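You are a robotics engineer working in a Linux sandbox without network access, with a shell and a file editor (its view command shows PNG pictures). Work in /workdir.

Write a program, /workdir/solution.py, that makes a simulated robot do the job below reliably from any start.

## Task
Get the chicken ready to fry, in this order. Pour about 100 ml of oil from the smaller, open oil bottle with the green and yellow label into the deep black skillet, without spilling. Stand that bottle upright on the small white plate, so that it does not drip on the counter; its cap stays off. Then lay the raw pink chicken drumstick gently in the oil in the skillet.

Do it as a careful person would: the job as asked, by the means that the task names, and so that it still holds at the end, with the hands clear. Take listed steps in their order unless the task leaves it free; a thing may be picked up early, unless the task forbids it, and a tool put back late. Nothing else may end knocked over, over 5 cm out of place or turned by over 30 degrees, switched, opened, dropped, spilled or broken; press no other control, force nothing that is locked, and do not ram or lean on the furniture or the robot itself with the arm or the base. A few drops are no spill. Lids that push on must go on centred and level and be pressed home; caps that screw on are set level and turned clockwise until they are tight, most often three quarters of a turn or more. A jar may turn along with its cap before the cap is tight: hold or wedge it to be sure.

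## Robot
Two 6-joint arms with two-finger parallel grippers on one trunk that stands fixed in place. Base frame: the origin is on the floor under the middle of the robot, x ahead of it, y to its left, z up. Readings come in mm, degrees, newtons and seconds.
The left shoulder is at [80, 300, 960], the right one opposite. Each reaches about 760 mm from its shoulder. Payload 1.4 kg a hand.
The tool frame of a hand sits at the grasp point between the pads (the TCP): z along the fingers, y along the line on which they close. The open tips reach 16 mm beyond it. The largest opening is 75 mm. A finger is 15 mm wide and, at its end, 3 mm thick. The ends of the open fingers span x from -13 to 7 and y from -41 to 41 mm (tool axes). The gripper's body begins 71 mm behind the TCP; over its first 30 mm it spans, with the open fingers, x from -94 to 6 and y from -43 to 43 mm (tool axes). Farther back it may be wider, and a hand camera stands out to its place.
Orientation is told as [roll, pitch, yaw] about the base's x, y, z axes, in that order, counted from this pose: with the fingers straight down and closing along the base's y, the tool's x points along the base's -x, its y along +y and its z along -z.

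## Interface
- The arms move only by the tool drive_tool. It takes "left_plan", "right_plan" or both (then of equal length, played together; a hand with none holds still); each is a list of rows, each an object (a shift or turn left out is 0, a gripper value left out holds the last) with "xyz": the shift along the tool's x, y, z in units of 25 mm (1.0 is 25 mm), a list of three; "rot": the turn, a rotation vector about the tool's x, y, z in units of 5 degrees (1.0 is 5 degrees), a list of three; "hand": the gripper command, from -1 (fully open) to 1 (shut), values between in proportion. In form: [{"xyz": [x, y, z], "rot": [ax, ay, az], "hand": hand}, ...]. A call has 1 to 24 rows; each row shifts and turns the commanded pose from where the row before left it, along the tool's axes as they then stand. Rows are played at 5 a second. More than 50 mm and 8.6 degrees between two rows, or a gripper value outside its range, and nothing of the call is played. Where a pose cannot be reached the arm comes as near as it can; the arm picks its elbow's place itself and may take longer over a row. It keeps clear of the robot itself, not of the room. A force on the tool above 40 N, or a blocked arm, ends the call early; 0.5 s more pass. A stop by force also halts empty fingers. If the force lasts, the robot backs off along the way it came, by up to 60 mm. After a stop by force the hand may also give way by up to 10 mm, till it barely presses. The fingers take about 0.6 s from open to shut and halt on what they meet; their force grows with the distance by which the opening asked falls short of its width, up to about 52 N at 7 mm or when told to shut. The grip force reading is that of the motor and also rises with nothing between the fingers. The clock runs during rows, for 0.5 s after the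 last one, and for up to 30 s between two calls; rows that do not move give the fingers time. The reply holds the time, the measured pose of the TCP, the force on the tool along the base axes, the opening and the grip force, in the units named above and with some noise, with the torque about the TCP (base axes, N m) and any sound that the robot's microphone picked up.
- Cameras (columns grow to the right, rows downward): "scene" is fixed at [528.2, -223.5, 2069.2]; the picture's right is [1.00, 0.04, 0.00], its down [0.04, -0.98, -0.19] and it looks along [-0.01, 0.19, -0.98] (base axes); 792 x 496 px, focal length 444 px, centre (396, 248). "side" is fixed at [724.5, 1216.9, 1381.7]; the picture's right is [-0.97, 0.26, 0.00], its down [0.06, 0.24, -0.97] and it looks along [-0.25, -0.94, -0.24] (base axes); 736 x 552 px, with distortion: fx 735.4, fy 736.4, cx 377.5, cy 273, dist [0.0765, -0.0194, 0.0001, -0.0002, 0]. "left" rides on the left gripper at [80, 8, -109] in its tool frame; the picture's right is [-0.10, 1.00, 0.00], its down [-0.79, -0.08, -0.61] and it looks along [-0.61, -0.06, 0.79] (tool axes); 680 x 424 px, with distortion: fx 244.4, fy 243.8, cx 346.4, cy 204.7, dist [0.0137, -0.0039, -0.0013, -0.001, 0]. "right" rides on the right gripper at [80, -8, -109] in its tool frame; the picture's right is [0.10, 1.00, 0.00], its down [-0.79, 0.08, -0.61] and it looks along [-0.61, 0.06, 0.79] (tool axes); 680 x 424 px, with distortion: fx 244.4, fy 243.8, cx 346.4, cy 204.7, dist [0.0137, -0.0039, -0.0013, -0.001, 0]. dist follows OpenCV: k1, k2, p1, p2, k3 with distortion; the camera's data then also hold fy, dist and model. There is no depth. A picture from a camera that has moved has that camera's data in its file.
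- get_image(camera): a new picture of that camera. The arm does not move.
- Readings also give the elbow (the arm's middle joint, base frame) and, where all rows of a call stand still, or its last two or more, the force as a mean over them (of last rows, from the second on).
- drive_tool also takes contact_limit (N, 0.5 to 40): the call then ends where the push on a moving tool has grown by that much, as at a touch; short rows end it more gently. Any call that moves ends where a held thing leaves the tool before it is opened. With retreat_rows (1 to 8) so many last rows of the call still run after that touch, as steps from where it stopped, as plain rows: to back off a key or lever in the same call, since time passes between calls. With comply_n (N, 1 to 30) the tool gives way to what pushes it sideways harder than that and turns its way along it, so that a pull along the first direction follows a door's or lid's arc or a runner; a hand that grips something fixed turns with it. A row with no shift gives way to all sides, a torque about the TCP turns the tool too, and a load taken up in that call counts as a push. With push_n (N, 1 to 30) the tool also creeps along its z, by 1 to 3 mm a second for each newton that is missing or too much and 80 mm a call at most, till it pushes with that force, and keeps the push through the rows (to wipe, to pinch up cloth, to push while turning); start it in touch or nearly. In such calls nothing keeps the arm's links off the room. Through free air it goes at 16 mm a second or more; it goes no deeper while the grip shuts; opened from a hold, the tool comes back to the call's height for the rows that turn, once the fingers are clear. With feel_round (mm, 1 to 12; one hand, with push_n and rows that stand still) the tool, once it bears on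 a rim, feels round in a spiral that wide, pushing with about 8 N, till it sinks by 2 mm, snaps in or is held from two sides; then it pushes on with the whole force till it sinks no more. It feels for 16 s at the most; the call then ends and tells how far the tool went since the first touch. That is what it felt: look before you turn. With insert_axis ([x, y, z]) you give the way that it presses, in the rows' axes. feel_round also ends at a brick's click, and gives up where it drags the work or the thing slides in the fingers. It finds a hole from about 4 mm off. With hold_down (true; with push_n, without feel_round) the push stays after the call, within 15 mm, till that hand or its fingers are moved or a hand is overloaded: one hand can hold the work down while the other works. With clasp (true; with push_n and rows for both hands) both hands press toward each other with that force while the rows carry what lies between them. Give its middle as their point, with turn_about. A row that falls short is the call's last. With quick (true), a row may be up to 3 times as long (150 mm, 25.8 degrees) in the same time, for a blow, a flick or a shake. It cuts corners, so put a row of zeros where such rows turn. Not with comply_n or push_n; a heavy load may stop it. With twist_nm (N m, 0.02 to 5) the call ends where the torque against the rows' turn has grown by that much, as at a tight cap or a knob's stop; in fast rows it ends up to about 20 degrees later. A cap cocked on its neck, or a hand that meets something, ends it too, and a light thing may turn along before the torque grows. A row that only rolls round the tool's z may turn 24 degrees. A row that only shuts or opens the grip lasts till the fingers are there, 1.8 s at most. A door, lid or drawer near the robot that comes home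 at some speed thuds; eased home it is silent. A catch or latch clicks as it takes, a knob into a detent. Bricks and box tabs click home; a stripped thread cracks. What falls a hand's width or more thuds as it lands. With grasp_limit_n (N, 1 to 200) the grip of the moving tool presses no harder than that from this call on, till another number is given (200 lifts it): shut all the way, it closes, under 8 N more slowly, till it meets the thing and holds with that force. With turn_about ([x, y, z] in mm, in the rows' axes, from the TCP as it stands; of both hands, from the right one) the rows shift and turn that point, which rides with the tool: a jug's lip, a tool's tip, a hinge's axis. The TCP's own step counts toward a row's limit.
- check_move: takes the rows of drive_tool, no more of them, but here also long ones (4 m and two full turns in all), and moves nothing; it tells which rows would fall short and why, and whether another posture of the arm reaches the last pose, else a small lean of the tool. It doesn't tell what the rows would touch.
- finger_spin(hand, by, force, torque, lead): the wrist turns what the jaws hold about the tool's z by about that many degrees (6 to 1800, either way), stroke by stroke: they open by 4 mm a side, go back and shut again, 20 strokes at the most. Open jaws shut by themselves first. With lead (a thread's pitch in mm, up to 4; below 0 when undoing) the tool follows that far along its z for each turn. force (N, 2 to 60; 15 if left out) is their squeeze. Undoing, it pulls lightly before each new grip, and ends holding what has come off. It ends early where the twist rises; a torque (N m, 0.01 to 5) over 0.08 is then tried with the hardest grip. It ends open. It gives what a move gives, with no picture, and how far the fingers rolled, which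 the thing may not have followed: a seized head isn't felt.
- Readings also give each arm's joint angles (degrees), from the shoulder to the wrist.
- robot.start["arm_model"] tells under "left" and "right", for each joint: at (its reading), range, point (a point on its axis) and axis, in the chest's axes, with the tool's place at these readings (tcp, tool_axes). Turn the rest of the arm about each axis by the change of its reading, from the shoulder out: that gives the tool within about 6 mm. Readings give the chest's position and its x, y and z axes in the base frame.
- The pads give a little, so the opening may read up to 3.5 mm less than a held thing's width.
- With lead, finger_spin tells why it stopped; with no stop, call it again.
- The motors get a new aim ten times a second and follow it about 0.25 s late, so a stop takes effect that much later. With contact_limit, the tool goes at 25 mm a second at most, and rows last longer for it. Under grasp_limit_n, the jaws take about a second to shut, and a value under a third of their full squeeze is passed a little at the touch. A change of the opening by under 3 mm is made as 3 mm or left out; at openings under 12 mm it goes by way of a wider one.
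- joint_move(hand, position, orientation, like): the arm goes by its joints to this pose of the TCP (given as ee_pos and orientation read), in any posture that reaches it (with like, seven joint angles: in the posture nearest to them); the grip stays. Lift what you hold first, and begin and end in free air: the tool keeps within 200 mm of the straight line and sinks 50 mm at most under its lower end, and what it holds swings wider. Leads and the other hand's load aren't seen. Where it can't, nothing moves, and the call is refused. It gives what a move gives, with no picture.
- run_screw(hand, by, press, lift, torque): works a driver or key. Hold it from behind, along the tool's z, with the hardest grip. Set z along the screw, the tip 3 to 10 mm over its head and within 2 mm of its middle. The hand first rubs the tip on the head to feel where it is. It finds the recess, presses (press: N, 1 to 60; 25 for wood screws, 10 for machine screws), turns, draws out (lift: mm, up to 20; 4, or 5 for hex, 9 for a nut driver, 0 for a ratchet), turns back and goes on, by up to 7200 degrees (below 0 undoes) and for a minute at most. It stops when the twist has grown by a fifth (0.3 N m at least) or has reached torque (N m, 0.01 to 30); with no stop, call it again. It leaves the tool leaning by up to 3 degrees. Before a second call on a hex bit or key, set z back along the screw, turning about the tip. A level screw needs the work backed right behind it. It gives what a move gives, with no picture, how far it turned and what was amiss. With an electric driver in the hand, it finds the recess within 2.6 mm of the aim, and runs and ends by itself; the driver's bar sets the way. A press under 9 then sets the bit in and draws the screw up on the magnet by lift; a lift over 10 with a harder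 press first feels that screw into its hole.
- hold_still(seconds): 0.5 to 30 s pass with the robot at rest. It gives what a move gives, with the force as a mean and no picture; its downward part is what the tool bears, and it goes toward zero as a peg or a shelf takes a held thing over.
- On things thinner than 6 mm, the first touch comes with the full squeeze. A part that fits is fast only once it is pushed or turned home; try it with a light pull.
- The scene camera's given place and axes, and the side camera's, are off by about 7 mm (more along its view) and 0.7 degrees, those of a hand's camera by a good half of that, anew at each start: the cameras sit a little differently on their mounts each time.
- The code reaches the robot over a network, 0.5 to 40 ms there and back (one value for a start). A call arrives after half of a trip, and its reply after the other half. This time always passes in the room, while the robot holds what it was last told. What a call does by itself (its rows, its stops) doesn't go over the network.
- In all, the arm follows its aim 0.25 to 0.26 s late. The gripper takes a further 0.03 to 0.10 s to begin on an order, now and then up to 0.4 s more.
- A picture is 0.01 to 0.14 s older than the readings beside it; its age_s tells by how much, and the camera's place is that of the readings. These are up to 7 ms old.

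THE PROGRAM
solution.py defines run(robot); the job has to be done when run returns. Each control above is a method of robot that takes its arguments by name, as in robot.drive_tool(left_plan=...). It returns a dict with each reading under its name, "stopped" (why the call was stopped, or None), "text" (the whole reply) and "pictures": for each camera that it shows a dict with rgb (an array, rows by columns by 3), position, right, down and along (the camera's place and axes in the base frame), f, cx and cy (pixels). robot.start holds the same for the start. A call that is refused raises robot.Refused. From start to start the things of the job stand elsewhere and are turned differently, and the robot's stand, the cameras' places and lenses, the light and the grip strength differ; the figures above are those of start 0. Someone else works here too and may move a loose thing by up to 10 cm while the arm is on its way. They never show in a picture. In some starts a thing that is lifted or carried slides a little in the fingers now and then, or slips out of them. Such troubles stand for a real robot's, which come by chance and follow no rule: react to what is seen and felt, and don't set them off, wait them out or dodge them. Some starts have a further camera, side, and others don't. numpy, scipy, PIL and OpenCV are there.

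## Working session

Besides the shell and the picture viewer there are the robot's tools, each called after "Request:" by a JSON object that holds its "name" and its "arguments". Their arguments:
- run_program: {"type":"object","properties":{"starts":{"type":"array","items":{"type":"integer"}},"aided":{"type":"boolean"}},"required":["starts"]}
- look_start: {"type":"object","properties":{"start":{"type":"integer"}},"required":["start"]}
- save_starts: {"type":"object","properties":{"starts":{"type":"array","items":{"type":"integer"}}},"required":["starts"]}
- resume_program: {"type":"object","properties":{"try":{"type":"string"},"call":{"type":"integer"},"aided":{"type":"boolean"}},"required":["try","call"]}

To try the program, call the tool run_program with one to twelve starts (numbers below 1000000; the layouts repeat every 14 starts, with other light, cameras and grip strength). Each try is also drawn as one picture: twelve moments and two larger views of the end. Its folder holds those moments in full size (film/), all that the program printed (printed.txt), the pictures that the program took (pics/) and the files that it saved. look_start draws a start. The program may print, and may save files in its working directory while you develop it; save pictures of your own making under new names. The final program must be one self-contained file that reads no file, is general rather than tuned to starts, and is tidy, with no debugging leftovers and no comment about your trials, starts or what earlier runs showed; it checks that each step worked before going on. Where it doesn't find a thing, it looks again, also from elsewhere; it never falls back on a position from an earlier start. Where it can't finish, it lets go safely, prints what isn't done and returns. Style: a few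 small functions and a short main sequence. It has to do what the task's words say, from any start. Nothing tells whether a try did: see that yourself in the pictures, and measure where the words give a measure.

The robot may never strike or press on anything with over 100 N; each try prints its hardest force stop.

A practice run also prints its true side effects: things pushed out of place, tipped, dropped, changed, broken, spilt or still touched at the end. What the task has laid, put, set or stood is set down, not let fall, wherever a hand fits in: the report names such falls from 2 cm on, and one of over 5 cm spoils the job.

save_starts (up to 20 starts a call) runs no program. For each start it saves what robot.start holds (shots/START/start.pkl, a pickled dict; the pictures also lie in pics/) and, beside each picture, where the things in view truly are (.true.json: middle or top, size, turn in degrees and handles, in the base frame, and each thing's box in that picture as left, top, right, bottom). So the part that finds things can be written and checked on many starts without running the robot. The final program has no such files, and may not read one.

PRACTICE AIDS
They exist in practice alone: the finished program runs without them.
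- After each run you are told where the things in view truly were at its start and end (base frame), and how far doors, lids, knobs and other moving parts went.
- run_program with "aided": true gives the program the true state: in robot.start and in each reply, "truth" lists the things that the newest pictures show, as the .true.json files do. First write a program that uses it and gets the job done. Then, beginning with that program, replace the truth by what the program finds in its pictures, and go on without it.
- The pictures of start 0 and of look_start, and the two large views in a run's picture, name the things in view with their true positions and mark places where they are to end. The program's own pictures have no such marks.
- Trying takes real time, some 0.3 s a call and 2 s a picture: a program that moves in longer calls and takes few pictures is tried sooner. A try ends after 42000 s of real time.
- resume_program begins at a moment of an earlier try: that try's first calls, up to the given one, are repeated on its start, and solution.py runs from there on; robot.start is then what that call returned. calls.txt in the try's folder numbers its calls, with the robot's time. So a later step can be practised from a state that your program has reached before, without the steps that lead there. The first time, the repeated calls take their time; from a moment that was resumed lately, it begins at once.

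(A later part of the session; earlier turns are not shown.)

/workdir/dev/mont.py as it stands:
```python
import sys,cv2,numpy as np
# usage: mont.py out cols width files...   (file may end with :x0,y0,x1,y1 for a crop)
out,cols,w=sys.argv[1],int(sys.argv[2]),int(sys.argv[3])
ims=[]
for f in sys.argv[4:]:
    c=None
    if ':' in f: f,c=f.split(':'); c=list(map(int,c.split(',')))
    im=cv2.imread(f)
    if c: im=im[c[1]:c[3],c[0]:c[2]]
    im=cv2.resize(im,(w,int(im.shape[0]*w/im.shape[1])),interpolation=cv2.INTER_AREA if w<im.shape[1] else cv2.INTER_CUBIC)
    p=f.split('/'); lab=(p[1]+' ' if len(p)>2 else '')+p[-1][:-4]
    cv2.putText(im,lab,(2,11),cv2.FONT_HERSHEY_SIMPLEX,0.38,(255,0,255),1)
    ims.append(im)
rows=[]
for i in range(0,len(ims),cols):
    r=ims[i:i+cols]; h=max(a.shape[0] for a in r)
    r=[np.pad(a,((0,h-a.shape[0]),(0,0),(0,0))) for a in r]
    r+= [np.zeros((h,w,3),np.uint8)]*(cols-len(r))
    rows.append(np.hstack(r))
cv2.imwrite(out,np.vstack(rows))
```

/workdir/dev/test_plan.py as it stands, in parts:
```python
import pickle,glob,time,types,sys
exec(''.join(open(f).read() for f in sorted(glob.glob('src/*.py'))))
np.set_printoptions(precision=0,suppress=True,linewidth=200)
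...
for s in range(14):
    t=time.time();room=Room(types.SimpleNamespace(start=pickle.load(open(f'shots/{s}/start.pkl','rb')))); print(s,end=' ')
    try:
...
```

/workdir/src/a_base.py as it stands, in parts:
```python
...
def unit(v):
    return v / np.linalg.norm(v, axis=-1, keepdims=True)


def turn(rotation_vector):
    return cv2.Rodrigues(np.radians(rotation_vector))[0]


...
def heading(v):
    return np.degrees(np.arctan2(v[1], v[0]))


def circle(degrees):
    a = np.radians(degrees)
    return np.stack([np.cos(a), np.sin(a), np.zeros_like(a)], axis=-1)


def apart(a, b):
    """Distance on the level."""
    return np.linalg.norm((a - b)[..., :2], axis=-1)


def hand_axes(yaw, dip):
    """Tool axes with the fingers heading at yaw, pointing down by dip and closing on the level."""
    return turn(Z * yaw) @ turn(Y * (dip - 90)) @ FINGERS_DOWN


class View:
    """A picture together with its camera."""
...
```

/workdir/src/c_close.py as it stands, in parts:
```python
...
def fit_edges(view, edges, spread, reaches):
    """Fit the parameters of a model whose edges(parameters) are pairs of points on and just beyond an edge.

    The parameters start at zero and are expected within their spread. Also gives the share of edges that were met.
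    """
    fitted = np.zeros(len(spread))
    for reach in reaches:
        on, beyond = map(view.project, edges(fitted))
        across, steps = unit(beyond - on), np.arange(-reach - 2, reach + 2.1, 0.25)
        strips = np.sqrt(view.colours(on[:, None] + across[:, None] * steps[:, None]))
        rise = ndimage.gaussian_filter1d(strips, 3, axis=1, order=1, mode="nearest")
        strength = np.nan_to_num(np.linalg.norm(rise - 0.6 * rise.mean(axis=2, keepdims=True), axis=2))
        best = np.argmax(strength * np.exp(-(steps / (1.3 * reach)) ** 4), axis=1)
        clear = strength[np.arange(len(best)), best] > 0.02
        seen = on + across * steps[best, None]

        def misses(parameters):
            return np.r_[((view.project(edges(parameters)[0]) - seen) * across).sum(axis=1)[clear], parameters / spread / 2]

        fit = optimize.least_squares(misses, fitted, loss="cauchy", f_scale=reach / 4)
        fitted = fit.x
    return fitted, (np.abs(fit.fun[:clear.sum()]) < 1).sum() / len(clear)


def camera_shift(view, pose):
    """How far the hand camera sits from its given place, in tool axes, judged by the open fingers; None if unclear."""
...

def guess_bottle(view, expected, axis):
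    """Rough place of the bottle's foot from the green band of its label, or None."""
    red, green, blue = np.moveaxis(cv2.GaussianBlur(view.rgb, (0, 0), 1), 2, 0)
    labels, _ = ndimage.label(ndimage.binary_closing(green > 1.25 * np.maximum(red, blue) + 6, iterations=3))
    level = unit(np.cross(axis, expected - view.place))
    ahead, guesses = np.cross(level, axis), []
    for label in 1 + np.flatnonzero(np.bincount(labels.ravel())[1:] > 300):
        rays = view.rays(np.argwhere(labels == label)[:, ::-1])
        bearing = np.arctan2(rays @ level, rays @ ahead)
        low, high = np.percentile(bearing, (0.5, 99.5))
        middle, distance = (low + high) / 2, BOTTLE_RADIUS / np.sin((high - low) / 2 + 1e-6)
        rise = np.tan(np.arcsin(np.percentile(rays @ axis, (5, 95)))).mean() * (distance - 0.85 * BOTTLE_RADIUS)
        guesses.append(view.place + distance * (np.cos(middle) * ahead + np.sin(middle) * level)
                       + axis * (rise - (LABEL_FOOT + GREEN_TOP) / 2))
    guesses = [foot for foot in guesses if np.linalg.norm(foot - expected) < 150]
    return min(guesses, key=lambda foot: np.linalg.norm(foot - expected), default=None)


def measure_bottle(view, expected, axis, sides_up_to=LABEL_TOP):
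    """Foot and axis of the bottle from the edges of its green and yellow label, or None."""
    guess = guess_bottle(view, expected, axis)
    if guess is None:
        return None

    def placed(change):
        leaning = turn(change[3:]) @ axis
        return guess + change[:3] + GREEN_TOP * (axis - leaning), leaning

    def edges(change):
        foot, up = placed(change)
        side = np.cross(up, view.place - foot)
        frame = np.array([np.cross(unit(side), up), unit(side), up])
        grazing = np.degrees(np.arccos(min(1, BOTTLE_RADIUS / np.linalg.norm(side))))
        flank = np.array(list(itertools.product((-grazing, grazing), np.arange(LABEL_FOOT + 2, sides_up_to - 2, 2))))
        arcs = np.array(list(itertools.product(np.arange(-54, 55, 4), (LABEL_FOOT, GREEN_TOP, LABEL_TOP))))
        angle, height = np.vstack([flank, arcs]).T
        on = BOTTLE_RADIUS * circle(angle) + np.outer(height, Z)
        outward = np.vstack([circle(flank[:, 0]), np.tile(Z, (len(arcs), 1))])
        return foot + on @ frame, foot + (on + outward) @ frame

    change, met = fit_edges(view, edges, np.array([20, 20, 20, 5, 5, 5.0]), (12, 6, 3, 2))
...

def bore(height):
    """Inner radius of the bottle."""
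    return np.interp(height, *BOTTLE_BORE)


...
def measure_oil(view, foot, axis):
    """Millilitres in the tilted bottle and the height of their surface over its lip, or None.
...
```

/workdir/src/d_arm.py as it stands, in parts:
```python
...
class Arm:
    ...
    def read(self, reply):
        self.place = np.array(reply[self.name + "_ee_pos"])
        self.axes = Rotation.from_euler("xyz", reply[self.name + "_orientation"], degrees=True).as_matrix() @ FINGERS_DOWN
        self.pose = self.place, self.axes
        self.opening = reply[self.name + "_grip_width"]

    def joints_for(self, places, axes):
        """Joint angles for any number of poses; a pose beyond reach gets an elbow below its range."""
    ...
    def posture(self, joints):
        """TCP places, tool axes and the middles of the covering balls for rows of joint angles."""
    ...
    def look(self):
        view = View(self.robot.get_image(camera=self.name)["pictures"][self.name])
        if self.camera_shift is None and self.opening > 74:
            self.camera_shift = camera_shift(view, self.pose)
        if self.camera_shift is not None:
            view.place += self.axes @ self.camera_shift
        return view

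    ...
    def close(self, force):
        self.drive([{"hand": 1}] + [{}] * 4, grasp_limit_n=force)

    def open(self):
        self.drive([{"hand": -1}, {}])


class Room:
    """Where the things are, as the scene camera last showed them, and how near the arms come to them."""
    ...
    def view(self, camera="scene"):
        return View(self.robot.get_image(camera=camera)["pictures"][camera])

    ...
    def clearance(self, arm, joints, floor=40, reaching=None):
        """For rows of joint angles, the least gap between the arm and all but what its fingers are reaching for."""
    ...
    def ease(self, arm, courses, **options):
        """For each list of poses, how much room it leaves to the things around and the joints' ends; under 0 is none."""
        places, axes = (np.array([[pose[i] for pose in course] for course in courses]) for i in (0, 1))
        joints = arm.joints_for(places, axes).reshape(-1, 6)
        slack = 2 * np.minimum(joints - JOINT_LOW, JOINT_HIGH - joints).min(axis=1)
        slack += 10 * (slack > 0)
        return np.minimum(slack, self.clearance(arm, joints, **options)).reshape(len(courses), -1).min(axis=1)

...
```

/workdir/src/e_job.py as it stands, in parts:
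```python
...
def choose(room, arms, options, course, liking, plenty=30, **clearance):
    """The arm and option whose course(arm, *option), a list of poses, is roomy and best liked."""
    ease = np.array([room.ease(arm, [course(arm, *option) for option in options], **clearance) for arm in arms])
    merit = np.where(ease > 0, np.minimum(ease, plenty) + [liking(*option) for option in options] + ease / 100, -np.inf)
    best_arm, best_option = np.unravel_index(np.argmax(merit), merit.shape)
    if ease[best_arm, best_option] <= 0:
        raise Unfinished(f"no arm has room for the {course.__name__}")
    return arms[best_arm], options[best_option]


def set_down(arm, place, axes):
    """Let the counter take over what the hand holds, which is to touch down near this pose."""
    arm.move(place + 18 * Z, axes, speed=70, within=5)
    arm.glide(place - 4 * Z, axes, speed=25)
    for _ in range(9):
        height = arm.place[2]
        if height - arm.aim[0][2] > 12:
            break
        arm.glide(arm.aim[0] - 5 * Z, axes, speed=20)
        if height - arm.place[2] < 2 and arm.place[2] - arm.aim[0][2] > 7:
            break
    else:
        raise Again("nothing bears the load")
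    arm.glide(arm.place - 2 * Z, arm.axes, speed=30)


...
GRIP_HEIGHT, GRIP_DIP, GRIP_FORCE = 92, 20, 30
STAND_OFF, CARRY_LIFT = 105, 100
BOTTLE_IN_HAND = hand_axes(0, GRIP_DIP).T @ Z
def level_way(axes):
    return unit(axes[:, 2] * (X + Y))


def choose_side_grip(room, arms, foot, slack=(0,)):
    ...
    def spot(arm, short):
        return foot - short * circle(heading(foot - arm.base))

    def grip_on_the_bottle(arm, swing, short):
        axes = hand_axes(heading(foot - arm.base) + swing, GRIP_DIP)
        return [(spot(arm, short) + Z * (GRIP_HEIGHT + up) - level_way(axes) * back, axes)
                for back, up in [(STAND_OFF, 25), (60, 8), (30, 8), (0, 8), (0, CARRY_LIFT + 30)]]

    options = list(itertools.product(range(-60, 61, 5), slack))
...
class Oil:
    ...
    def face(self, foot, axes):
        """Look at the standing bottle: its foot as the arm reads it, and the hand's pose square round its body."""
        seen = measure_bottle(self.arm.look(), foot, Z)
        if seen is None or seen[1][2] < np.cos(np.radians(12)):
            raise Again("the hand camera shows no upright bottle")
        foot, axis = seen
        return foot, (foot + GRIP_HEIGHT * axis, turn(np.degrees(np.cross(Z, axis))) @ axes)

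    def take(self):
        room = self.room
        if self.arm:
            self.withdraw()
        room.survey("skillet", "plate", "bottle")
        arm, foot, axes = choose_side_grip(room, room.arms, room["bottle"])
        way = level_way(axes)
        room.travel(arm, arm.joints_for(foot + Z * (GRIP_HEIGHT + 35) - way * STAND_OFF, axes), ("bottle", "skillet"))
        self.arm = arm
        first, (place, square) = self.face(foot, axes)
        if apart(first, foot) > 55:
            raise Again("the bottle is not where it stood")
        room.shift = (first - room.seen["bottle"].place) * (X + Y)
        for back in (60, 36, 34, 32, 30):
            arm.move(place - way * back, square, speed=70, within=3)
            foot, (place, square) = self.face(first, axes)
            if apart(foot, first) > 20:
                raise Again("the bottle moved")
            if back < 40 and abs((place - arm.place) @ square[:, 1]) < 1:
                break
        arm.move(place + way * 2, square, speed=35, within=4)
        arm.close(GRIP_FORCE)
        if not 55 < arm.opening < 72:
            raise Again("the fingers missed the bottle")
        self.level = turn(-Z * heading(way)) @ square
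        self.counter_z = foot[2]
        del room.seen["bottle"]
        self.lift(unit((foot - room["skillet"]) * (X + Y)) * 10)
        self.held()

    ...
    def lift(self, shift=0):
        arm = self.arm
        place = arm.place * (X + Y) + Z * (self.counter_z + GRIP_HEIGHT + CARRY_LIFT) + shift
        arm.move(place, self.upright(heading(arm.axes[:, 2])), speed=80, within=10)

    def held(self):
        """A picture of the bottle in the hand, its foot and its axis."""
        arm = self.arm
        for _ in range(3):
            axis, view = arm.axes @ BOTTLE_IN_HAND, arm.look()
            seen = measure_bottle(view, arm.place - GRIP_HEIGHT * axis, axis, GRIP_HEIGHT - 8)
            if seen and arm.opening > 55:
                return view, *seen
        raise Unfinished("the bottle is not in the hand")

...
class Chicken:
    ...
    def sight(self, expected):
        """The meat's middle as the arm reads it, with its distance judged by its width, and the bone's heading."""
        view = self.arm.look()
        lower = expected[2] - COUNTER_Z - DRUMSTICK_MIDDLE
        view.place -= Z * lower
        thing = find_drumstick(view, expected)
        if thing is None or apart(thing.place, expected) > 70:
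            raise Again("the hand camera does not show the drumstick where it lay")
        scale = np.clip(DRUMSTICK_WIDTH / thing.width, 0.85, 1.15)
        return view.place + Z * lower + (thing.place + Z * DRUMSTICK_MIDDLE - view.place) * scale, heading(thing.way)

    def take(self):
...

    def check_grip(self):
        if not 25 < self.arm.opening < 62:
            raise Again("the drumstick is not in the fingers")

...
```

```bash
cd /workdir && cat > dev/t13.py <<'E'
import pickle,glob,time,types,sys
exec(''.join(open(f).read() for f in sorted(glob.glob('src/*.py'))))
np.set_printoptions(precision=0,suppress=True,linewidth=200)
def put(a,p,R): a.place,a.axes=p,R; a.pose=a.aim=(p,R)
for s in (13,27,41,55,69):
    room=Room(types.SimpleNamespace(start=pickle.load(open(f'shots/{s}/start.pkl','rb'))))
    for a in room.arms:
        p,R,_=a.posture((TUCKED+np.eye(6)[0]*10*a.side)[None]); put(a,p[0],R[0])
    arm=room.arms[0]; foot=room['bottle']; print(s,{k:v.place for k,v in room.seen.items()},heading(room.seen['skillet'].way))
    for swing in (-20,-10,0,10):
        axes = hand_axes(heading(foot - arm.base) + swing, GRIP_DIP)
        P=[(foot + Z * (GRIP_HEIGHT + up) - level_way(axes) * back, axes) for back, up in [(STAND_OFF, 25), (60, 8), (30, 8), (0, 8), (0, CARRY_LIFT + 30)]]
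        J=np.array([arm.joints_for(*p) for p in P])
        print('  ',swing,J[:,2],room.clearance(arm,J,floor=5,reaching='bottle'))
E
python3 dev/t13.py; python3 dev/test_plan.py; python3 - <<'E'
import pickle
s=pickle.load(open('/workdir/shots/13/start.pkl','rb'))
for j in s['arm_model']['right']['joints'] if 'joints' in s['arm_model']['right'] else [s['arm_model']['right']]: print(j)
E
```

```text
13 {'skillet': array([655.,  40., 915.]), 'plate': array([ 590., -345.,  915.]), 'bottle': array([ 710., -149.,  915.]), 'drumstick': array([570., 339., 915.])} 2.0
   -20 [ 76.  65.  55.  41. -11.] [ 42.  25.  29.  35. 106.]
   -10 [82. 71. 60. 46. -7.] [ 48.  29.  30.  34. 121.]
   0 [84. 72. 61. 48. -6.] [ 53.  34.  31.  32. 135.]
   10 [82. 71. 60. 46. -7.] [ 53.  36.  34.  31. 137.]
27 {'skillet': array([652.,  48., 915.]), 'plate': array([ 588., -340.,  915.]), 'bottle': array([ 713., -142.,  915.]), 'drumstick': array([570., 357., 915.])} 3.0000000000000004
   -20 [ 74.  64.  53.  38. -13.] [ 42.  26.  29.  36. 105.]
   -10 [80. 69. 58. 44. -9.] [ 47.  29.  30.  35. 120.]
   0 [82. 71. 59. 46. -8.] [ 53.  35.  32.  33. 134.]
   10 [80. 69. 58. 44. -9.] [ 53.  36.  35.  32. 135.]
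41 {'skillet': array([635.,  40., 915.]), 'plate': array([ 570., -345.,  915.]), 'bottle': array([ 690., -150.,  915.]), 'drumstick': array([547., 337., 915.])} 2.0
   -20 [81. 72. 63. 51. -4.] [ 42.  26.  29.  36. 109.]
   -10 [87. 77. 67. 56. -0.] [ 48.  30.  30.  35. 123.]
   0 [89. 79. 69. 57. 10.] [ 53.  36.  32.  33. 137.]
   10 [87. 77. 67. 56. -0.] [ 53.  36.  36.  32. 147.]
55 {'skillet': array([645.,  40., 915.]), 'plate': array([ 578., -352.,  915.]), 'bottle': array([ 704., -154.,  915.]), 'drumstick': array([560., 345., 915.])} 2.0
   -20 [78. 68. 58. 45. -9.] [ 42.  27.  32.  36. 107.]
   -10 [84. 73. 62. 50. -5.] [ 49.  31.  33.  36. 122.]
   0 [86. 75. 64. 51. -4.] [ 53.  36.  35.  36. 137.]
   10 [84. 73. 62. 50. -5.] [ 53.  36.  36.  34. 142.]
69 {'skillet': array([645.,  60., 915.]), 'plate': array([ 572., -325.,  915.]), 'bottle': array([ 701., -134.,  915.]), 'drumstick': array([567., 367., 915.])} 1.0
   -20 [77. 67. 57. 44. -9.] [ 43.  28.  31.  36. 111.]
   -10 [83. 72. 62. 49. -6.] [ 51.  32.  33.  36. 126.]
   0 [85. 74. 63. 51. -4.] [ 53.  36.  35.  35. 140.]
   10 [83. 72. 62. 49. -6.] [ 53.  36.  36.  34. 141.]
0 <18 79/79><19 79/79>| grip r (0, 0) 36 <14 91/61>| pour r (-1, 10, 0, 170) 24 | grip r (0, 0) 44 <11 53/53>| l (50, 0, 0) 26 [-41.  19.  23.] -25<13 91/91><22 83/80> 2.0s
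1 <19 102/91><18 85/85>| grip r (0, 0) 31 <14 91/62>| pour r (-1, 0, 0, 170) 24 | grip r (0, 0) 44 <11 53/53>| l (50, 0, 0) 26 [-38.  24.  23.] -33<11 91/91><23 83/78> 2.0s
2 <18 79/79><19 79/79>| grip r (0, 0) 36 <15 91/62>| pour r (1, -20, 40, 170) 19 | grip r (0, 0) 44 <12 53/53>| l (45, 12, 0) 16 [-30.  45.  23.] -26<13 91/91><24 74/74> 2.5s
3 <19 103/91><18 84/84>| grip r (0, 0) 25 <14 91/61>| pour r (-1, 0, 0, 170) 24 | grip r (0, 0) 44 <12 53/53>| l (50, 0, 0) 26 [-37.  25.  23.] -34<11 91/91><23 83/77> 2.0s
4 <18 79/79><18 79/79>| grip r (0, 0) 34 <20 91/62>| pour r (-1, 10, 0, 170) 24 | grip r (0, 0) 44 <12 53/53>| l (50, 0, 0) 26 [-41.  19.  23.] -25<13 91/91><22 83/80> 2.0s
5 <18 79/79><19 79/79>| grip r (0, 0) 24 <18 91/61>| pour r (-1, 20, 0, 170) 21 | grip r (0, 0) 44 <13 53/52>| l (50, 0, 0) 26 [-42.  16.  23.] -21<14 91/91><20 83/80> 2.1s
6 <18 79/79><18 79/79>| grip r (0, 0) 24 <16 91/61>| pour r (-1, 10, 0, 170) 24 | grip r (0, 0) 44 <14 53/53>| l (50, 0, 0) 26 [-41.  19.  23.] -25<14 91/91><22 83/80> 2.0s
7 <18 59/59><19 79/79>| grip r (0, 0) 36 <13 91/61>| pour r (-1, 10, 0, 170) 24 | grip r (0, 0) 44 <13 53/53>| l (50, 0, 0) 18 [-40.  20.  23.] -26<14 91/91><23 83/81> 2.1s
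8 <18 79/79><18 79/79>| grip r (0, 0) 24 <18 91/62>| pour r (1, -20, 20, 180) 23 | grip r (0, 0) 44 <13 53/53>| l (50, 0, 0) 26 [-42.  16.  23.] -21<15 91/91><21 83/81> 2.0s
9 <19 103/91><18 84/84>| grip r (0, 0) 24 <16 91/61>| pour r (-1, 0, 0, 170) 24 | grip r (0, 0) 44 <13 53/52>| l (55, 0, 0) 27 [-40.  21.  23.] -28<11 91/91><20 84/78> 2.0s
10 <19 29/29><18 79/79>| grip r (0, 0) 36 <13 91/59>| pour r (-1, 10, 0, 170) 24 | grip r (0, 0) 44 <11 53/53>| l (50, 0, 0) 26 [-40.  20.  23.] -26<14 91/91><23 83/81> 2.0s
11 <18 79/79><19 75/64>| grip l (15, 0) 24 <13 91/51>| pour l (1, 0, 0, 170) 24 | grip l (0, 20) 31 <18 70/70>| l (60, 0, 0) 32 [-42. -16.  23.] 20<15 91/81><12 84/83> 1.9s
12 <27 28/28><18 84/84>| grip r (0, 0) 24 <14 91/44>| pour r (-1, 0, 0, 170) 24 | grip r (5, 0) 32 <28 35/27>| r (60, 24, 0) 25 [-31.  44.  23.] 14<21 91/88><13 75/75> 1.9s
13 <19 79/79><18 79/79>!! no arm has room for the grip_on_the_bottle 0.9s
[[ 291.  300. 1129.]] [[ 138.  300. 1215.]
 [ 147.  300. 1078.]
 [-152.  300. 1113.]]
{'at': [-0.23, 8.0, 0.0, 118.41, 53.94, 90.3, -0.27], 'range': [[-148.0, 173.0], [-88.0, 118.0], [0.0, 0.0], [2.0, 175.0], [-88.0, 88.0], [2.0, 178.0], [-118.0, 118.0]], 'point': [[60.0, -300.0, -40.9], [80.0, -300.1, 0.0], [80.0, -300.1, 0.0], [116.7, -300.2, 261.4], [349.5, -301.2, 164.3], [388.6, -301.3, 90.1], [348.9, -301.4, 55.0]], 'axis': [[0.0, 0.0, 1.0], [0.0041, 1.0, 0.0], [0.0, 0.0, 0.0], [0.0041, 1.0, 0.0], [0.0041, 1.0, 0.0], [-1.0, 0.0041, 0.006], [-0.006, -0.0053, -1.0]], 'slides': [False, False, False, False, False, False, False], 'tcp': [304.1, -302.1, -75.7], 'tool_axes': [[-1.0, -0.0007, 0.006], [-0.0007, 1.0, -0.0053], [-0.006, -0.0053, -1.0]]}
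```

```bash
cd /workdir && python3 - <<'E'
import re
p='src/e_job.py'; s=open(p).read()
s=s.replace("STAND_OFF, CARRY_LIFT = 105, 100","STAND_OFF, CARRY_LIFT, CARRY_REACH = 105, 100, 615")
s=s.replace("""        return [(spot(arm, short) + Z * (GRIP_HEIGHT + up) - level_way(axes) * back, axes)
                for back, up in [(STAND_OFF, 25), (60, 8), (30, 8), (0, 8), (0, CARRY_LIFT + 30)]]
""","""        drawn_in = max(0, apart(spot(arm, short), arm.base) - CARRY_REACH)
        return [(spot(arm, short) + Z * (GRIP_HEIGHT + up) - level_way(axes) * back, axes)
                for back, up in [(STAND_OFF, 25), (60, 8), (30, 8), (0, 8), (drawn_in, CARRY_LIFT + 30)]]
""")
s=s.replace("""        place = arm.place * (X + Y) + Z * (self.counter_z + GRIP_HEIGHT + CARRY_LIFT) + shift
""","""        place = arm.place * (X + Y) + Z * (self.counter_z + GRIP_HEIGHT + CARRY_LIFT) + shift
        place -= level_way(arm.axes) * max(0, apart(place, arm.base) - CARRY_REACH)
""")
s=s.replace("""        foot, axis = seen
        return foot, (foot""","""        foot, axis = seen
        log("face", foot, axis * 100, self.arm.place, self.arm.camera_shift)  #dbg
        return foot, (foot""")
s=s.replace("""        arm.close(GRIP_FORCE)
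""","""        arm.close(GRIP_FORCE)
        log("closed", arm.opening, arm.place - place)  #dbg
""")
s=s.replace("""            if seen and arm.opening > 55:
""","""            log("held", seen and ((seen[0] + GRIP_HEIGHT * seen[1] - arm.place) @ arm.axes, seen[1] @ arm.axes * 100, np.degrees(np.arccos(seen[1][2])), measure_oil(view, *seen) if seen[1][2] < 0.7 else None), arm.opening, arm.place)  #dbg
            if seen and arm.opening > 55:
""")
s=s.replace("""    return arms[best_arm], options[best_option]
""","""    log(course.__name__, arms[best_arm].name, options[best_option], ease[best_arm, best_option])  #dbg
    return arms[best_arm], options[best_option]
""")
s=s.replace("""        height = arm.place[2]
        if height - arm.aim""","""        height = arm.place[2]
        log("down", arm.place - place, arm.aim[0] - place)  #dbg
        if height - arm.aim""")
s=s.replace("""        scale = np.clip(DRUMSTICK_WIDTH / thing.width, 0.85, 1.15)
""","""        scale = np.clip(DRUMSTICK_WIDTH / thing.width, 0.85, 1.15)
        log("sight", thing.place, heading(thing.way), thing.width, view.place + Z * lower + (thing.place + Z * DRUMSTICK_MIDDLE - view.place) * scale, self.arm.place)  #dbg
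""")
s=s.replace("""    def check_grip(self):
""","""    def check_grip(self):
        log("grip", self.arm.opening, self.arm.place); self.arm.look()  #dbg
""")
open(p,'w').write(s)
E
cat > dev/z_dbg.py <<'E'


_T = [0]
def _f(v):
    if isinstance(v, (tuple, list)): return "(" + " ".join(_f(x) for x in v) + ")"
    if isinstance(v, np.ndarray): return "[" + " ".join("%.1f" % x for x in v.ravel()) + "]"
    if isinstance(v, (float, np.floating)): return "%.1f" % v
    return str(v)
_LOG = []
def log(*a):
    _LOG.append("%6.1f p%d " % (_T[0], len(_PICS)) + " ".join(_f(x) for x in a))
_print = print
def print(*a):
    log("PRINT", *a); _print(*a)
_PICS = []
class _Spy:
    def __init__(s, r):
        s.r = r; s.start = r.start; s.Refused = r.Refused; s.last = r.start
    def __getattr__(s, n):
        def call(**k):
            rep = getattr(s.r, n)(**k)
            if n == "get_image":
                pic = {a: b for a, b in rep["pictures"][k["camera"]].items() if a != "rgb"}
                _PICS.append(dict(camera=k["camera"], pic=pic, truth=rep.get("truth"), read={a: b for a, b in s.last.items() if a not in ("pictures", "text", "truth", "arm_model")}))
            else:
                s.last = rep; _T[0] = rep.get("time", _T[0])
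                extra = [l for l in rep["text"].splitlines() if any(w in l for w in ("sound", "reach", "stopped", "left the", "heard"))]
                if extra or rep["stopped"]: log("REPLY", rep["stopped"], *extra)
            return rep
        return call
_run = run
def run(robot):
    import pickle, traceback
    try:
        _run(_Spy(robot))
    except Exception:
        print(traceback.format_exc()[-700:])
    finally:
        open("log.txt", "w").write("\n".join(_LOG) + "\n")
        pickle.dump(_PICS, open("pics.pkl", "wb"))
E
cat > dev/build.sh <<'E'
#!/bin/bash
# build.sh [final]
cd /workdir
if [ "$1" = final ]; then cat src/*.py | grep -v '#dbg' > solution.py; else cat src/*.py dev/z_dbg.py > solution.py; fi
python3 -m py_compile solution.py && wc -l solution.py
E
chmod +x dev/build.sh; dev/build.sh
sed -i 's/^np.set_printoptions/log=lambda *a:None\nnp.set_printoptions/' dev/test_plan.py; python3 dev/test_plan.py | tail -3
```

```text
988 solution.py
[[ 291.  300. 1129.]] [[ 138.  300. 1215.]
 [ 147.  300. 1078.]
 [-152.  300. 1113.]]
```

Request:
{"name": "run_program", "arguments": {"starts": [1], "aided": true}}

```text
start 1: the program ran to its end; ended at 99 s after 86 calls; force stops 0; side effects: none; picture: runs/008_start1/film.png
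truly, at the start (base frame, mm): oil bottle middle [525.0, -205.0, 1031.0], turned -9.0 degrees; deep skillet middle [641.0, -11.0, 962.0], turned 0.0 degrees; side plate middle [482.0, -403.0, 925.0], turned -167.0 degrees; chicken drumstick middle [482.0, 287.0, 938.0], turned 0.0 degrees; chicken tray middle [500.0, 330.0, 929.0], turned 90.0 degrees; biscuit middle [398.0, 535.0, 931.0]; biscuit middle [517.0, 531.0, 931.0]; right pan cupboard drawer middle [537.0, 320.0, 783.0], slid to 0.0 (shut 0.0, open 360.0); lid middle [500.0, -700.0, 991.0], turned 0.0 degrees; biscuit middle [398.0, 630.0, 931.0]; sour cream tub middle [500.0, -700.0, 954.0], turned 0.0 degrees; right baking cupboard drawer middle [537.0, -458.0, 783.0], slid to 0.0 (shut 0.0, open 360.0); biscuit middle [514.0, 628.0, 931.0]; baking sheet middle [462.0, 678.0, 926.0], turned -1.0 degrees
truly, at the end (base frame, mm): oil bottle middle [525.0, -205.0, 1031.0], turned -9.0 degrees; deep skillet middle [641.0, -11.0, 962.0], turned 0.0 degrees; side plate middle [482.0, -403.0, 925.0], turned -167.0 degrees; chicken drumstick middle [482.0, 287.0, 938.0], turned 0.0 degrees; left baking cupboard drawer middle [537.0, -83.0, 783.0], slid to 0.0 (shut 0.0, open 360.0); chicken tray middle [500.0, 330.0, 929.0], turned 90.0 degrees; biscuit middle [398.0, 535.0, 931.0]; right baking cupboard drawer middle [537.0, -458.0, 783.0], slid to 0.0 (shut 0.0, open 360.0); wooden spoon middle [790.0, -350.0, 923.0], turned -177.0 degrees; biscuit middle [517.0, 531.0, 931.0]; biscuit middle [398.0, 630.0, 931.0]; potato masher middle [780.0, -460.0, 945.0], turned 176.0 degrees; biscuit middle [514.0, 628.0, 931.0]; right pan cupboard drawer middle [537.0, 320.0, 783.0], slid to 0.0 (shut 0.0,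 open 360.0); baking sheet middle [462.0, 678.0, 926.0], turned -1.0 degrees; biscuit middle [396.0, 726.0, 931.0]
truly, parts that move: right pan cupboard drawer slides from 0 (shut) to 360 (open) mm: 0 at the start, 0 to 0 on the way, 0 at the end; right baking cupboard drawer slides from 0 (shut) to 360 (open) mm: 0 at the start, 0 to 0 on the way, 0 at the end; left baking cupboard drawer slides from 0 (shut) to 360 (open) mm: 0 at the start, 0 to 0 on the way, 0 at the end
take: the bottle moved
take: the bottle moved
take: the bottle moved
take: the bottle moved
take: the bottle moved
Traceback (most recent call last):
  File "solution.py", line 983, in run
    _run(_Spy(robot))
    ~~~~^^^^^^^^^^^^^
  File "solution.py", line 944, in run
    attempt(oil.take)
    ~~~~~~~^^^^^^^^^^
  File "solution.py", line 600, in attempt
    raise Unfinished(f"{step.__name__} failed {times} times")
<run_path>.Unfinished: take failed 5 times
```

```bash
cd /workdir && head -12 runs/008_start1/log.txt; ls runs/008_start1/pics | head -20
```

```text
  10.3 p1 grip_on_the_bottle right (0 0) 31.0
  16.0 p5 face [523.3 -207.9 896.6] [3.3 3.3 99.9] [418.4 -228.0 1045.6] [4.3 0.1 2.2]
  19.2 p6 face [597.1 -175.8 899.4] [-1.9 1.6 100.0] [467.0 -216.9 985.9] [4.3 0.1 2.2]
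  19.2 p6 PRINT take: the bottle moved
  29.5 p7 grip_on_the_bottle right (0 0) 31.0
  35.4 p11 face [523.5 -207.5 896.6] [3.1 3.1 99.9] [419.4 -228.5 1044.8] [4.3 0.1 2.2]
  38.6 p12 face [596.9 -175.8 899.3] [-2.6 1.6 100.0] [466.6 -216.5 986.9] [4.3 0.1 2.2]
  38.6 p12 PRINT take: the bottle moved
  49.3 p13 grip_on_the_bottle right (0 0) 31.0
  55.3 p17 face [523.9 -207.7 896.3] [3.4 3.3 99.9] [419.7 -227.0 1044.9] [4.3 0.1 2.2]
  58.5 p18 face [601.8 -174.9 910.8] [-7.9 1.3 99.7] [468.2 -217.5 986.0] [4.3 0.1 2.2]
  58.5 p18 PRINT take: the bottle moved
000_left.json
000_left.png
000_right.json
000_right.png
000_scene.json
000_scene.png
000_side.json
000_side.png
006_scene.json
006_scene.png
009_scene.json
009_scene.png
011_scene.json
011_scene.png
013_scene.json
013_scene.png
014_right.json
014_right.png
017_right.json
017_right.png
```

```bash
cd /workdir && python3 dev/mont.py /tmp/m.png 2 680 runs/008_start1/pics/014_right.png runs/008_start1/pics/017_right.png
```

```text
(no output)
```

View /tmp/m.png

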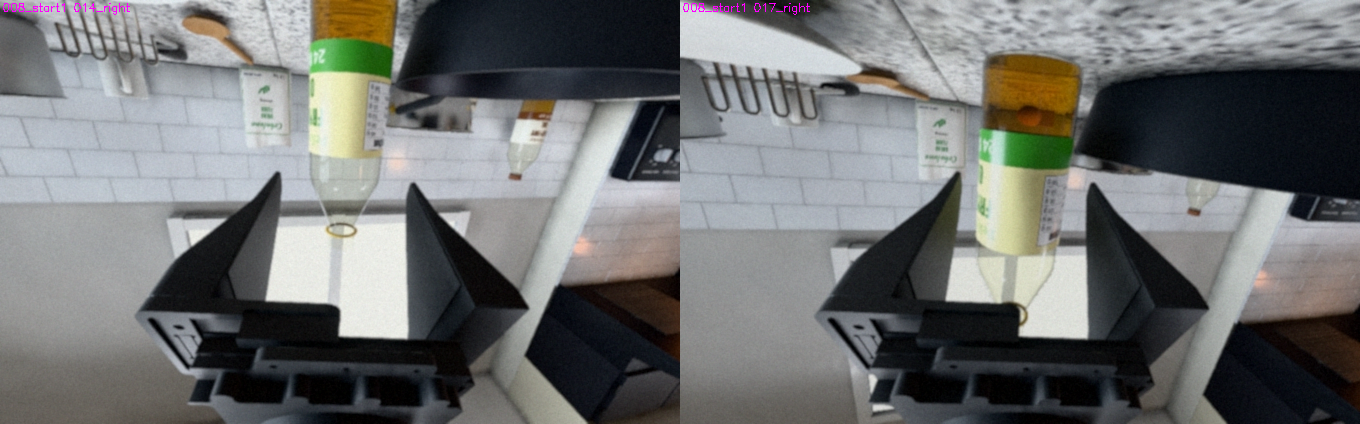

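```bash
cd /workdir && cat > dev/rl.py <<'E'
"""helpers to replay pictures of runs"""
import pickle,glob,json,os,sys,time,types
exec(''.join(open(f).read() for f in sorted(glob.glob('/workdir/src/*.py'))))
log=lambda *a:None
np.set_printoptions(precision=1,suppress=True,linewidth=200)
def load(run):
    d=glob.glob(f'/workdir/runs/{run:03d}_*')[0] if isinstance(run,int) else run
    P=pickle.load(open(d+'/pics.pkl','rb'))
    F=[f for f in sorted(glob.glob(d+'/pics/*.png'),key=lambda f:int(os.path.basename(f).split('_')[0])) if not os.path.basename(f).startswith('000')]
    assert len(F)==len(P),(len(F),len(P))
    for p,f in zip(P,F): p['file']=f
    return [None]+P
def view(p,shift=None):
    v=View(dict(p['pic'],rgb=cv2.imread(p['file'])[...,::-1]))
    if shift is not None: v.place+=pose(p)[1]@np.array(shift)
    return v
def pose(p,name=None):
    n=name or p['camera']; r=p['read']
    return np.array(r[n+'_ee_pos']),Rotation.from_euler('xyz',r[n+'_orientation'],degrees=True).as_matrix()@FINGERS_DOWN
E
cat > /tmp/a.py <<'E'
exec(open('/workdir/dev/rl.py').read())
P=load(8); v=view(P[6],[4.3,.1,2.2])
print(guess_bottle(v,np.array([523,-208,897.]),Z))
print(v.rgb[150,295:405:4].astype(int).T)
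print(v.rgb[200,295:405:4].astype(int).T)
print(P[6]['truth'][:2])
im=cv2.imread(P[6]['file'])[40:280,270:430]; cv2.imwrite('/tmp/m.png',cv2.resize(im,None,fx=4,fy=4,interpolation=cv2.INTER_CUBIC))
E
python3 /tmp/a.py
```

```text
[ 595.  -175.3  903.7]
[[141 167 142 123 182 199 187 150  76  54  45  41  36  34  36  33  29  29  26  30  26  19  20  22  32  37  27  14]
 [147 202 196 185 214 227 222 205 150 137 126 122 112 104 104  94  85  82  76  83  80  78  77  78  73  42  30  16]
 [153 176 144 130 197 220 209 172  79  51  38  32  29  24  26  21  18  18  19  23  13   8   6   8  23  45  30  16]]
[[169 187 153 219 217 223 221 219 217 213 198 186 164 155 140 131 135 120  96 101 139 152 156 174 174 175 175 176]
 [177 207 180 227 226 225 224 222 216 214 200 186 163 155 136 125 127 119  96 103 136 152 157 176 176 177 175 177]
 [178 165 128 197 217 214 201 180 168 164 150 138 117 112  95  88  90 115  96 103 141 157 158 183 185 181 184 186]]
[{'name': 'oil bottle', 'centre': [525.0, -205.0, 1031.0], 'size': [70.0, 70.0, 233.0], 'yaw': -9.0, 'tilt': 0, 'foot_top_z': [915.0, 1148.0]}, {'name': 'deep skillet', 'centre': [641.0, -11.0, 962.0], 'size': [461.0, 270.0, 94.0], 'yaw': 0.0, 'tilt': 0, 'foot_top_z': [915.0, 1009.0], 'handles': [[798.0, -11.0, 991.0]]}]
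```

View /tmp/m.png

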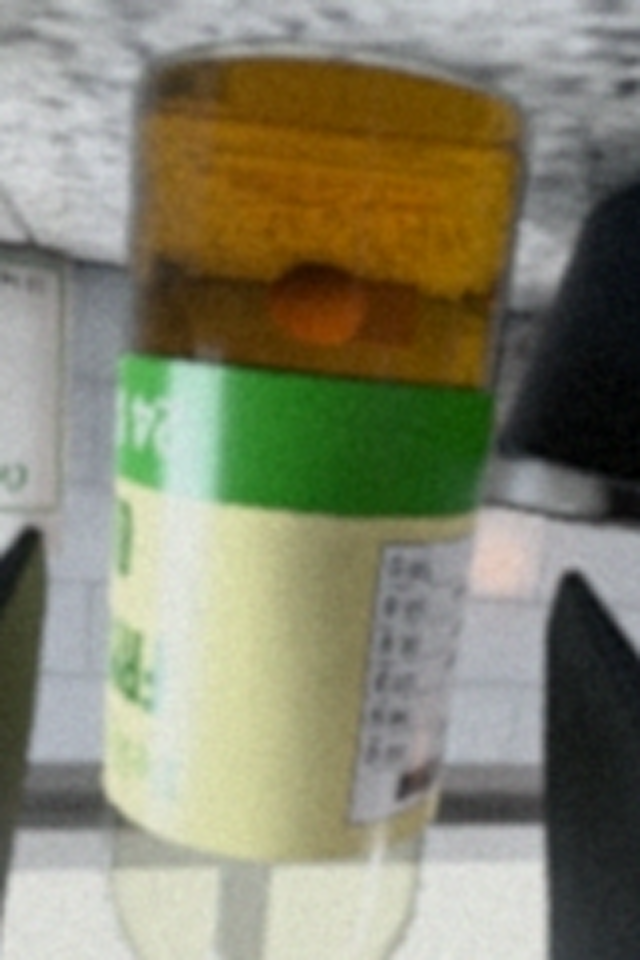

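```bash
cd /workdir && python3 - <<'E'
p='src/c_close.py'; s=open(p).read()
a=s.index("def guess_bottle"); b=s.index("def bore(")
s=s[:a]+'''def guess_bottle(view, expected, axis):
    """Places that the bottle's foot may have: the expected one, and others from its green band, of which glare may hide a side."""
    yield expected
    red, green, blue = np.moveaxis(cv2.GaussianBlur(view.rgb, (0, 0), 1), 2, 0)
    labels, _ = ndimage.label(ndimage.binary_closing(green > 1.15 * np.maximum(red, blue) + 6, iterations=3))
    level = unit(np.cross(axis, expected - view.place))
    ahead, far = np.cross(level, axis), np.linalg.norm(np.cross(axis, expected - view.place))
    for label in 1 + np.flatnonzero(np.bincount(labels.ravel())[1:] > 300):
        rays = view.rays(np.argwhere(labels == label)[:, ::-1])
        low, high = np.percentile(np.arctan2(rays @ level, rays @ ahead), (0.5, 99.5))
        rise = np.tan(np.arcsin(np.percentile(rays @ axis, (15, 85)))).mean()
        half = np.arcsin(BOTTLE_RADIUS / far)
        for one, other in ((low, high), (low, low + 2 * half), (high - 2 * half, high)):
            middle, distance = (one + other) / 2, BOTTLE_RADIUS / np.sin((other - one) / 2 + 1e-6)
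            foot = (view.place + distance * (np.cos(middle) * ahead + np.sin(middle) * level)
                    + axis * (rise * (distance - 0.85 * BOTTLE_RADIUS) - (LABEL_FOOT + GREEN_TOP) / 2))
            if np.linalg.norm(foot - expected) < 150:
                yield foot


def fit_bottle(view, guess, axis, sides_up_to):
    """Share of the label's edges that were met, and the bottle's foot and axis."""
    def placed(change):
        leaning = turn(change[3:]) @ axis
        return guess + change[:3] + GREEN_TOP * (axis - leaning), leaning

    def edges(change):
        foot, up = placed(change)
        side = np.cross(up, view.place - foot)
        frame = np.array([np.cross(unit(side), up), unit(side), up])
        grazing = np.degrees(np.arccos(min(1, BOTTLE_RADIUS / np.linalg.norm(side))))
        flank = np.array(list(itertools.product((-grazing, grazing), np.arange(LABEL_FOOT + 2, sides_up_to - 2, 2))))
        arcs = np.array(list(itertools.product(np.arange(-54, 55, 4), (LABEL_FOOT, GREEN_TOP, LABEL_TOP))))
        angle, height = np.vstack([flank, arcs]).T
        on = BOTTLE_RADIUS * circle(angle) + np.outer(height, Z)
        outward = np.vstack([circle(flank[:, 0]), np.tile(Z, (len(arcs), 1))])
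        return foot + on @ frame, foot + (on + outward) @ frame

    change, met = fit_edges(view, edges, np.array([20, 20, 20, 5, 5, 5.0]), (12, 6, 3, 2))
    return met, placed(change)


def measure_bottle(view, expected, axis, sides_up_to=LABEL_TOP):
    """Foot and axis of the bottle from the edges of its green and yellow label, or None."""
    best = 0.55, None
    for guess in guess_bottle(view, expected, axis):
        best = max(best, fit_bottle(view, guess, axis, sides_up_to), key=lambda fit: fit[0])
        if best[0] > 0.8:
            break
    log("met", best[0] * 100)  #dbg
    return best[1]


'''+s[b:]
s=s.replace("best] > 0.02","best] > 0.035")
open(p,'w').write(s)
E
cat > /tmp/a.py <<'E'
exec(open('/workdir/dev/rl.py').read())
P=load(8)
for i,e in ((5,[525,-205,915.]),(6,[523,-208,897.])):
    v=view(P[i],[4.3,.1,2.2])
    for g in guess_bottle(v,np.array(e),Z):
        t=time.time(); print(i,g,fit_bottle(v,g,Z,LABEL_TOP),time.time()-t)
    print(camera_shift(view(P[i]),pose(P[i])))
E
python3 /tmp/a.py; dev/build.sh
```

```text
5 [ 525. -205.  915.] (np.float64(0.6506024096385542), (array([ 519.3, -208.2,  917.4]), array([0.1, 0. , 1. ]))) 0.04986739158630371
5 [ 526.1 -205.4  898. ] (np.float64(0.8253012048192772), (array([ 523.1, -207.9,  896.5]), array([0., 0., 1.]))) 0.04593706130981445
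5 [ 525.1 -205.5  898.3] (np.float64(0.8253012048192772), (array([ 523.1, -208. ,  896.5]), array([0., 0., 1.]))) 0.047507524490356445
5 [ 525.2 -205.8  898.3] (np.float64(0.8072289156626506), (array([ 523.1, -208. ,  896.5]), array([0., 0., 1.]))) 0.04326939582824707
[4.3 0.1 2.2]
6 [ 523. -208.  897.] (np.float64(0.8734939759036144), (array([ 526.9, -206.4,  899.6]), array([0., 0., 1.]))) 0.055542707443237305
6 [ 522.5 -206.1  899.6] (np.float64(0.8614457831325302), (array([ 527. , -206.3,  899.6]), array([0., 0., 1.]))) 0.052123069763183594
6 [ 527.5 -266.   899.6] (np.float64(0.37349397590361444), (array([ 536.4, -267.8,  901.3]), array([0., 0., 1.]))) 0.0711367130279541
6 [ 586.6 -178.4  903.1] (np.float64(0.6987951807228916), (array([ 595.4, -176.4,  898.3]), array([0., 0., 1.]))) 0.0747683048248291
6 [ 517.4 -189.   900. ] (np.float64(0.5481927710843374), (array([ 536.2, -189.2,  902.7]), array([-0.1,  0.1,  1. ]))) 0.0934903621673584
6 [ 522.8 -207.3  900. ] (np.float64(0.8734939759036144), (array([ 526.8, -206.5,  899.5]), array([0., 0., 1.]))) 0.050356149673461914
[3.3 0.  0.9]
997 solution.py
```

Request:
{"name": "run_program", "arguments": {"starts": [1], "aided": true}}

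```text
start 1: the program ran to its end; ended at 72 s after 58 calls; force stops 0; side effects: oil is still touched; picture: runs/009_start1/film.png
truly, at the start (base frame, mm): oil bottle middle [525.0, -205.0, 1031.0], turned -9.0 degrees; deep skillet middle [641.0, -11.0, 962.0], turned 0.0 degrees; side plate middle [482.0, -403.0, 925.0], turned -167.0 degrees; chicken drumstick middle [482.0, 287.0, 938.0], turned 0.0 degrees; chicken tray middle [500.0, 330.0, 929.0], turned 90.0 degrees; biscuit middle [398.0, 535.0, 931.0]; biscuit middle [517.0, 531.0, 931.0]; right pan cupboard drawer middle [537.0, 320.0, 783.0], slid to 0.0 (shut 0.0, open 360.0); lid middle [500.0, -700.0, 991.0], turned 0.0 degrees; biscuit middle [398.0, 630.0, 931.0]; sour cream tub middle [500.0, -700.0, 954.0], turned 0.0 degrees; right baking cupboard drawer middle [537.0, -458.0, 783.0], slid to 0.0 (shut 0.0, open 360.0); biscuit middle [514.0, 628.0, 931.0]; baking sheet middle [462.0, 678.0, 926.0], turned -1.0 degrees
truly, at the end (base frame, mm): oil bottle middle [450.0, 121.0, 1147.0], turned 23.0 degrees; deep skillet middle [641.0, -11.0, 962.0], turned 0.0 degrees; side plate middle [482.0, -403.0, 925.0], turned -167.0 degrees; chicken drumstick middle [482.0, 287.0, 938.0], turned 0.0 degrees; chicken tray middle [500.0, 330.0, 929.0], turned 90.0 degrees; biscuit middle [398.0, 535.0, 931.0]; biscuit middle [517.0, 531.0, 931.0]; biscuit middle [398.0, 630.0, 931.0]; right pan cupboard drawer middle [537.0, 320.0, 783.0], slid to 0.0 (shut 0.0, open 360.0); biscuit middle [514.0, 628.0, 931.0]; left baking cupboard drawer middle [537.0, -83.0, 783.0], slid to 0.0 (shut 0.0, open 360.0); baking sheet middle [462.0, 678.0, 926.0], turned -1.0 degrees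; biscuit middle [396.0, 726.0, 931.0]
truly, parts that move: right pan cupboard drawer slides from 0 (shut) to 360 (open) mm: 0 at the start, 0 to 0 on the way, 0 at the end; right baking cupboard drawer slides from 0 (shut) to 360 (open) mm: 0 at the start, 0 to 0 on the way, 0 at the end; left baking cupboard drawer slides from 0 (shut) to 360 (open) mm: 0 at the start, 0 to 0 on the way, 0 at the end
Traceback (most recent call last):
  File "solution.py", line 992, in run
    _run(_Spy(robot))
    ~~~~^^^^^^^^^^^^^
  File "solution.py", line 954, in run
    oil.pour()
    ~~~~~~~~^^
  File "solution.py", line 779, in pour
    raise Unfinished("cannot see the oil in the bottle")
<run_path>.Unfinished: cannot see the oil in the bottle
```

```bash
cd /workdir; cat runs/009_start1/log.txt | grep -v "^ *File\|~~" | cut -c1-170 | head -60; ls runs/009_start1/pics/*right.png | tr '\n' ' ' | sed 's#runs/009_start1/pics/##g'
```

```text
  10.4 p1 grip_on_the_bottle right (0 0) 31.0
  16.1 p5 met 81.9
  16.1 p5 face [523.8 -207.7 896.3] [2.9 3.3 99.9] [418.5 -228.7 1045.2] [4.2 -0.0 2.6]
  19.3 p6 met 93.4
  19.3 p6 face [526.8 -207.1 899.1] [3.2 3.0 99.9] [467.2 -216.6 986.4] [4.2 -0.0 2.6]
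  20.7 p7 met 87.3
  20.7 p7 face [528.5 -207.0 900.4] [2.6 2.1 99.9] [493.8 -210.0 991.3] [4.2 -0.0 2.6]
  21.7 p8 met 87.3
  21.7 p8 face [528.5 -208.9 900.5] [3.4 1.7 99.9] [497.5 -210.8 992.4] [4.2 -0.0 2.6]
  22.5 p9 met 85.5
  22.5 p9 face [527.3 -209.3 900.7] [3.9 2.4 99.9] [500.4 -214.0 993.3] [4.2 -0.0 2.6]
  27.0 p9 closed 62.1 [4.3 -0.3 3.8]
  30.8 p10 met 60.8
  30.8 p10 held ([-0.2 -0.2 1.3] [-90.8 -2.5 -41.7] 1.0 None) 62.1 [534.0 -217.6 1089.5]
  30.8 p10 pouring right (-1 0 0 170) 24.3
  45.5 p12 met 69.2
  45.5 p12 held ([3.5 -0.1 4.3] [-93.5 0.6 -35.5] 65.9 (294.3 -54.2)) 62.1 [463.5 122.5 1077.8]
  48.8 p13 met 66.7
  48.8 p13 held ([5.0 -2.5 -1.7] [-93.9 -0.3 -34.4] 73.2 (273.6 -44.2)) 62.1 [463.4 123.2 1072.6]
  52.1 p14 met 66.7
  52.1 p14 held ([2.0 -0.0 4.9] [-94.4 0.3 -33.1] 80.0 (214.0 -38.2)) 62.1 [464.7 122.9 1071.6]
  55.3 p15 met 65.0
  55.3 p15 held ([3.2 0.2 4.5] [-93.6 0.6 -35.1] 86.6 None) 62.1 [465.8 122.2 1072.1]
  58.3 p16 met 66.7
  58.3 p16 held ([3.3 0.3 4.3] [-93.7 1.0 -34.9] 88.5 None) 62.1 [464.0 121.8 1072.0]
  61.3 p17 met 71.7
  61.3 p17 held ([5.3 1.7 -2.0] [-94.1 0.9 -33.9] 90.8 None) 62.1 [465.3 121.9 1072.9]
  64.4 p18 met 70.8
  64.4 p18 held ([5.2 1.7 -1.6] [-94.1 0.9 -33.7] 92.8 (64.0 -14.8)) 62.1 [464.4 121.5 1077.7]
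  71.8 p18 PRINT Traceback (most recent call last):
    _run(_Spy(robot))
    oil.pour()
    raise Unfinished("cannot see the oil in the bottle")
<run_path>.Unfinished: cannot see the oil in the bottle

000_right.png 014_right.png 017_right.png 019_right.png 022_right.png 024_right.png 030_right.png 041_right.png 045_right.png 048_right.png 052_right.png 055_right.png 059_right.png 062_right.png 
```

```bash
cd /workdir && d=runs/009_start1/pics; python3 dev/mont.py /tmp/m.png 2 680 $d/030_right.png $d/041_right.png $d/045_right.png $d/048_right.png $d/052_right.png $d/062_right.png
```

```text
(no output)
```

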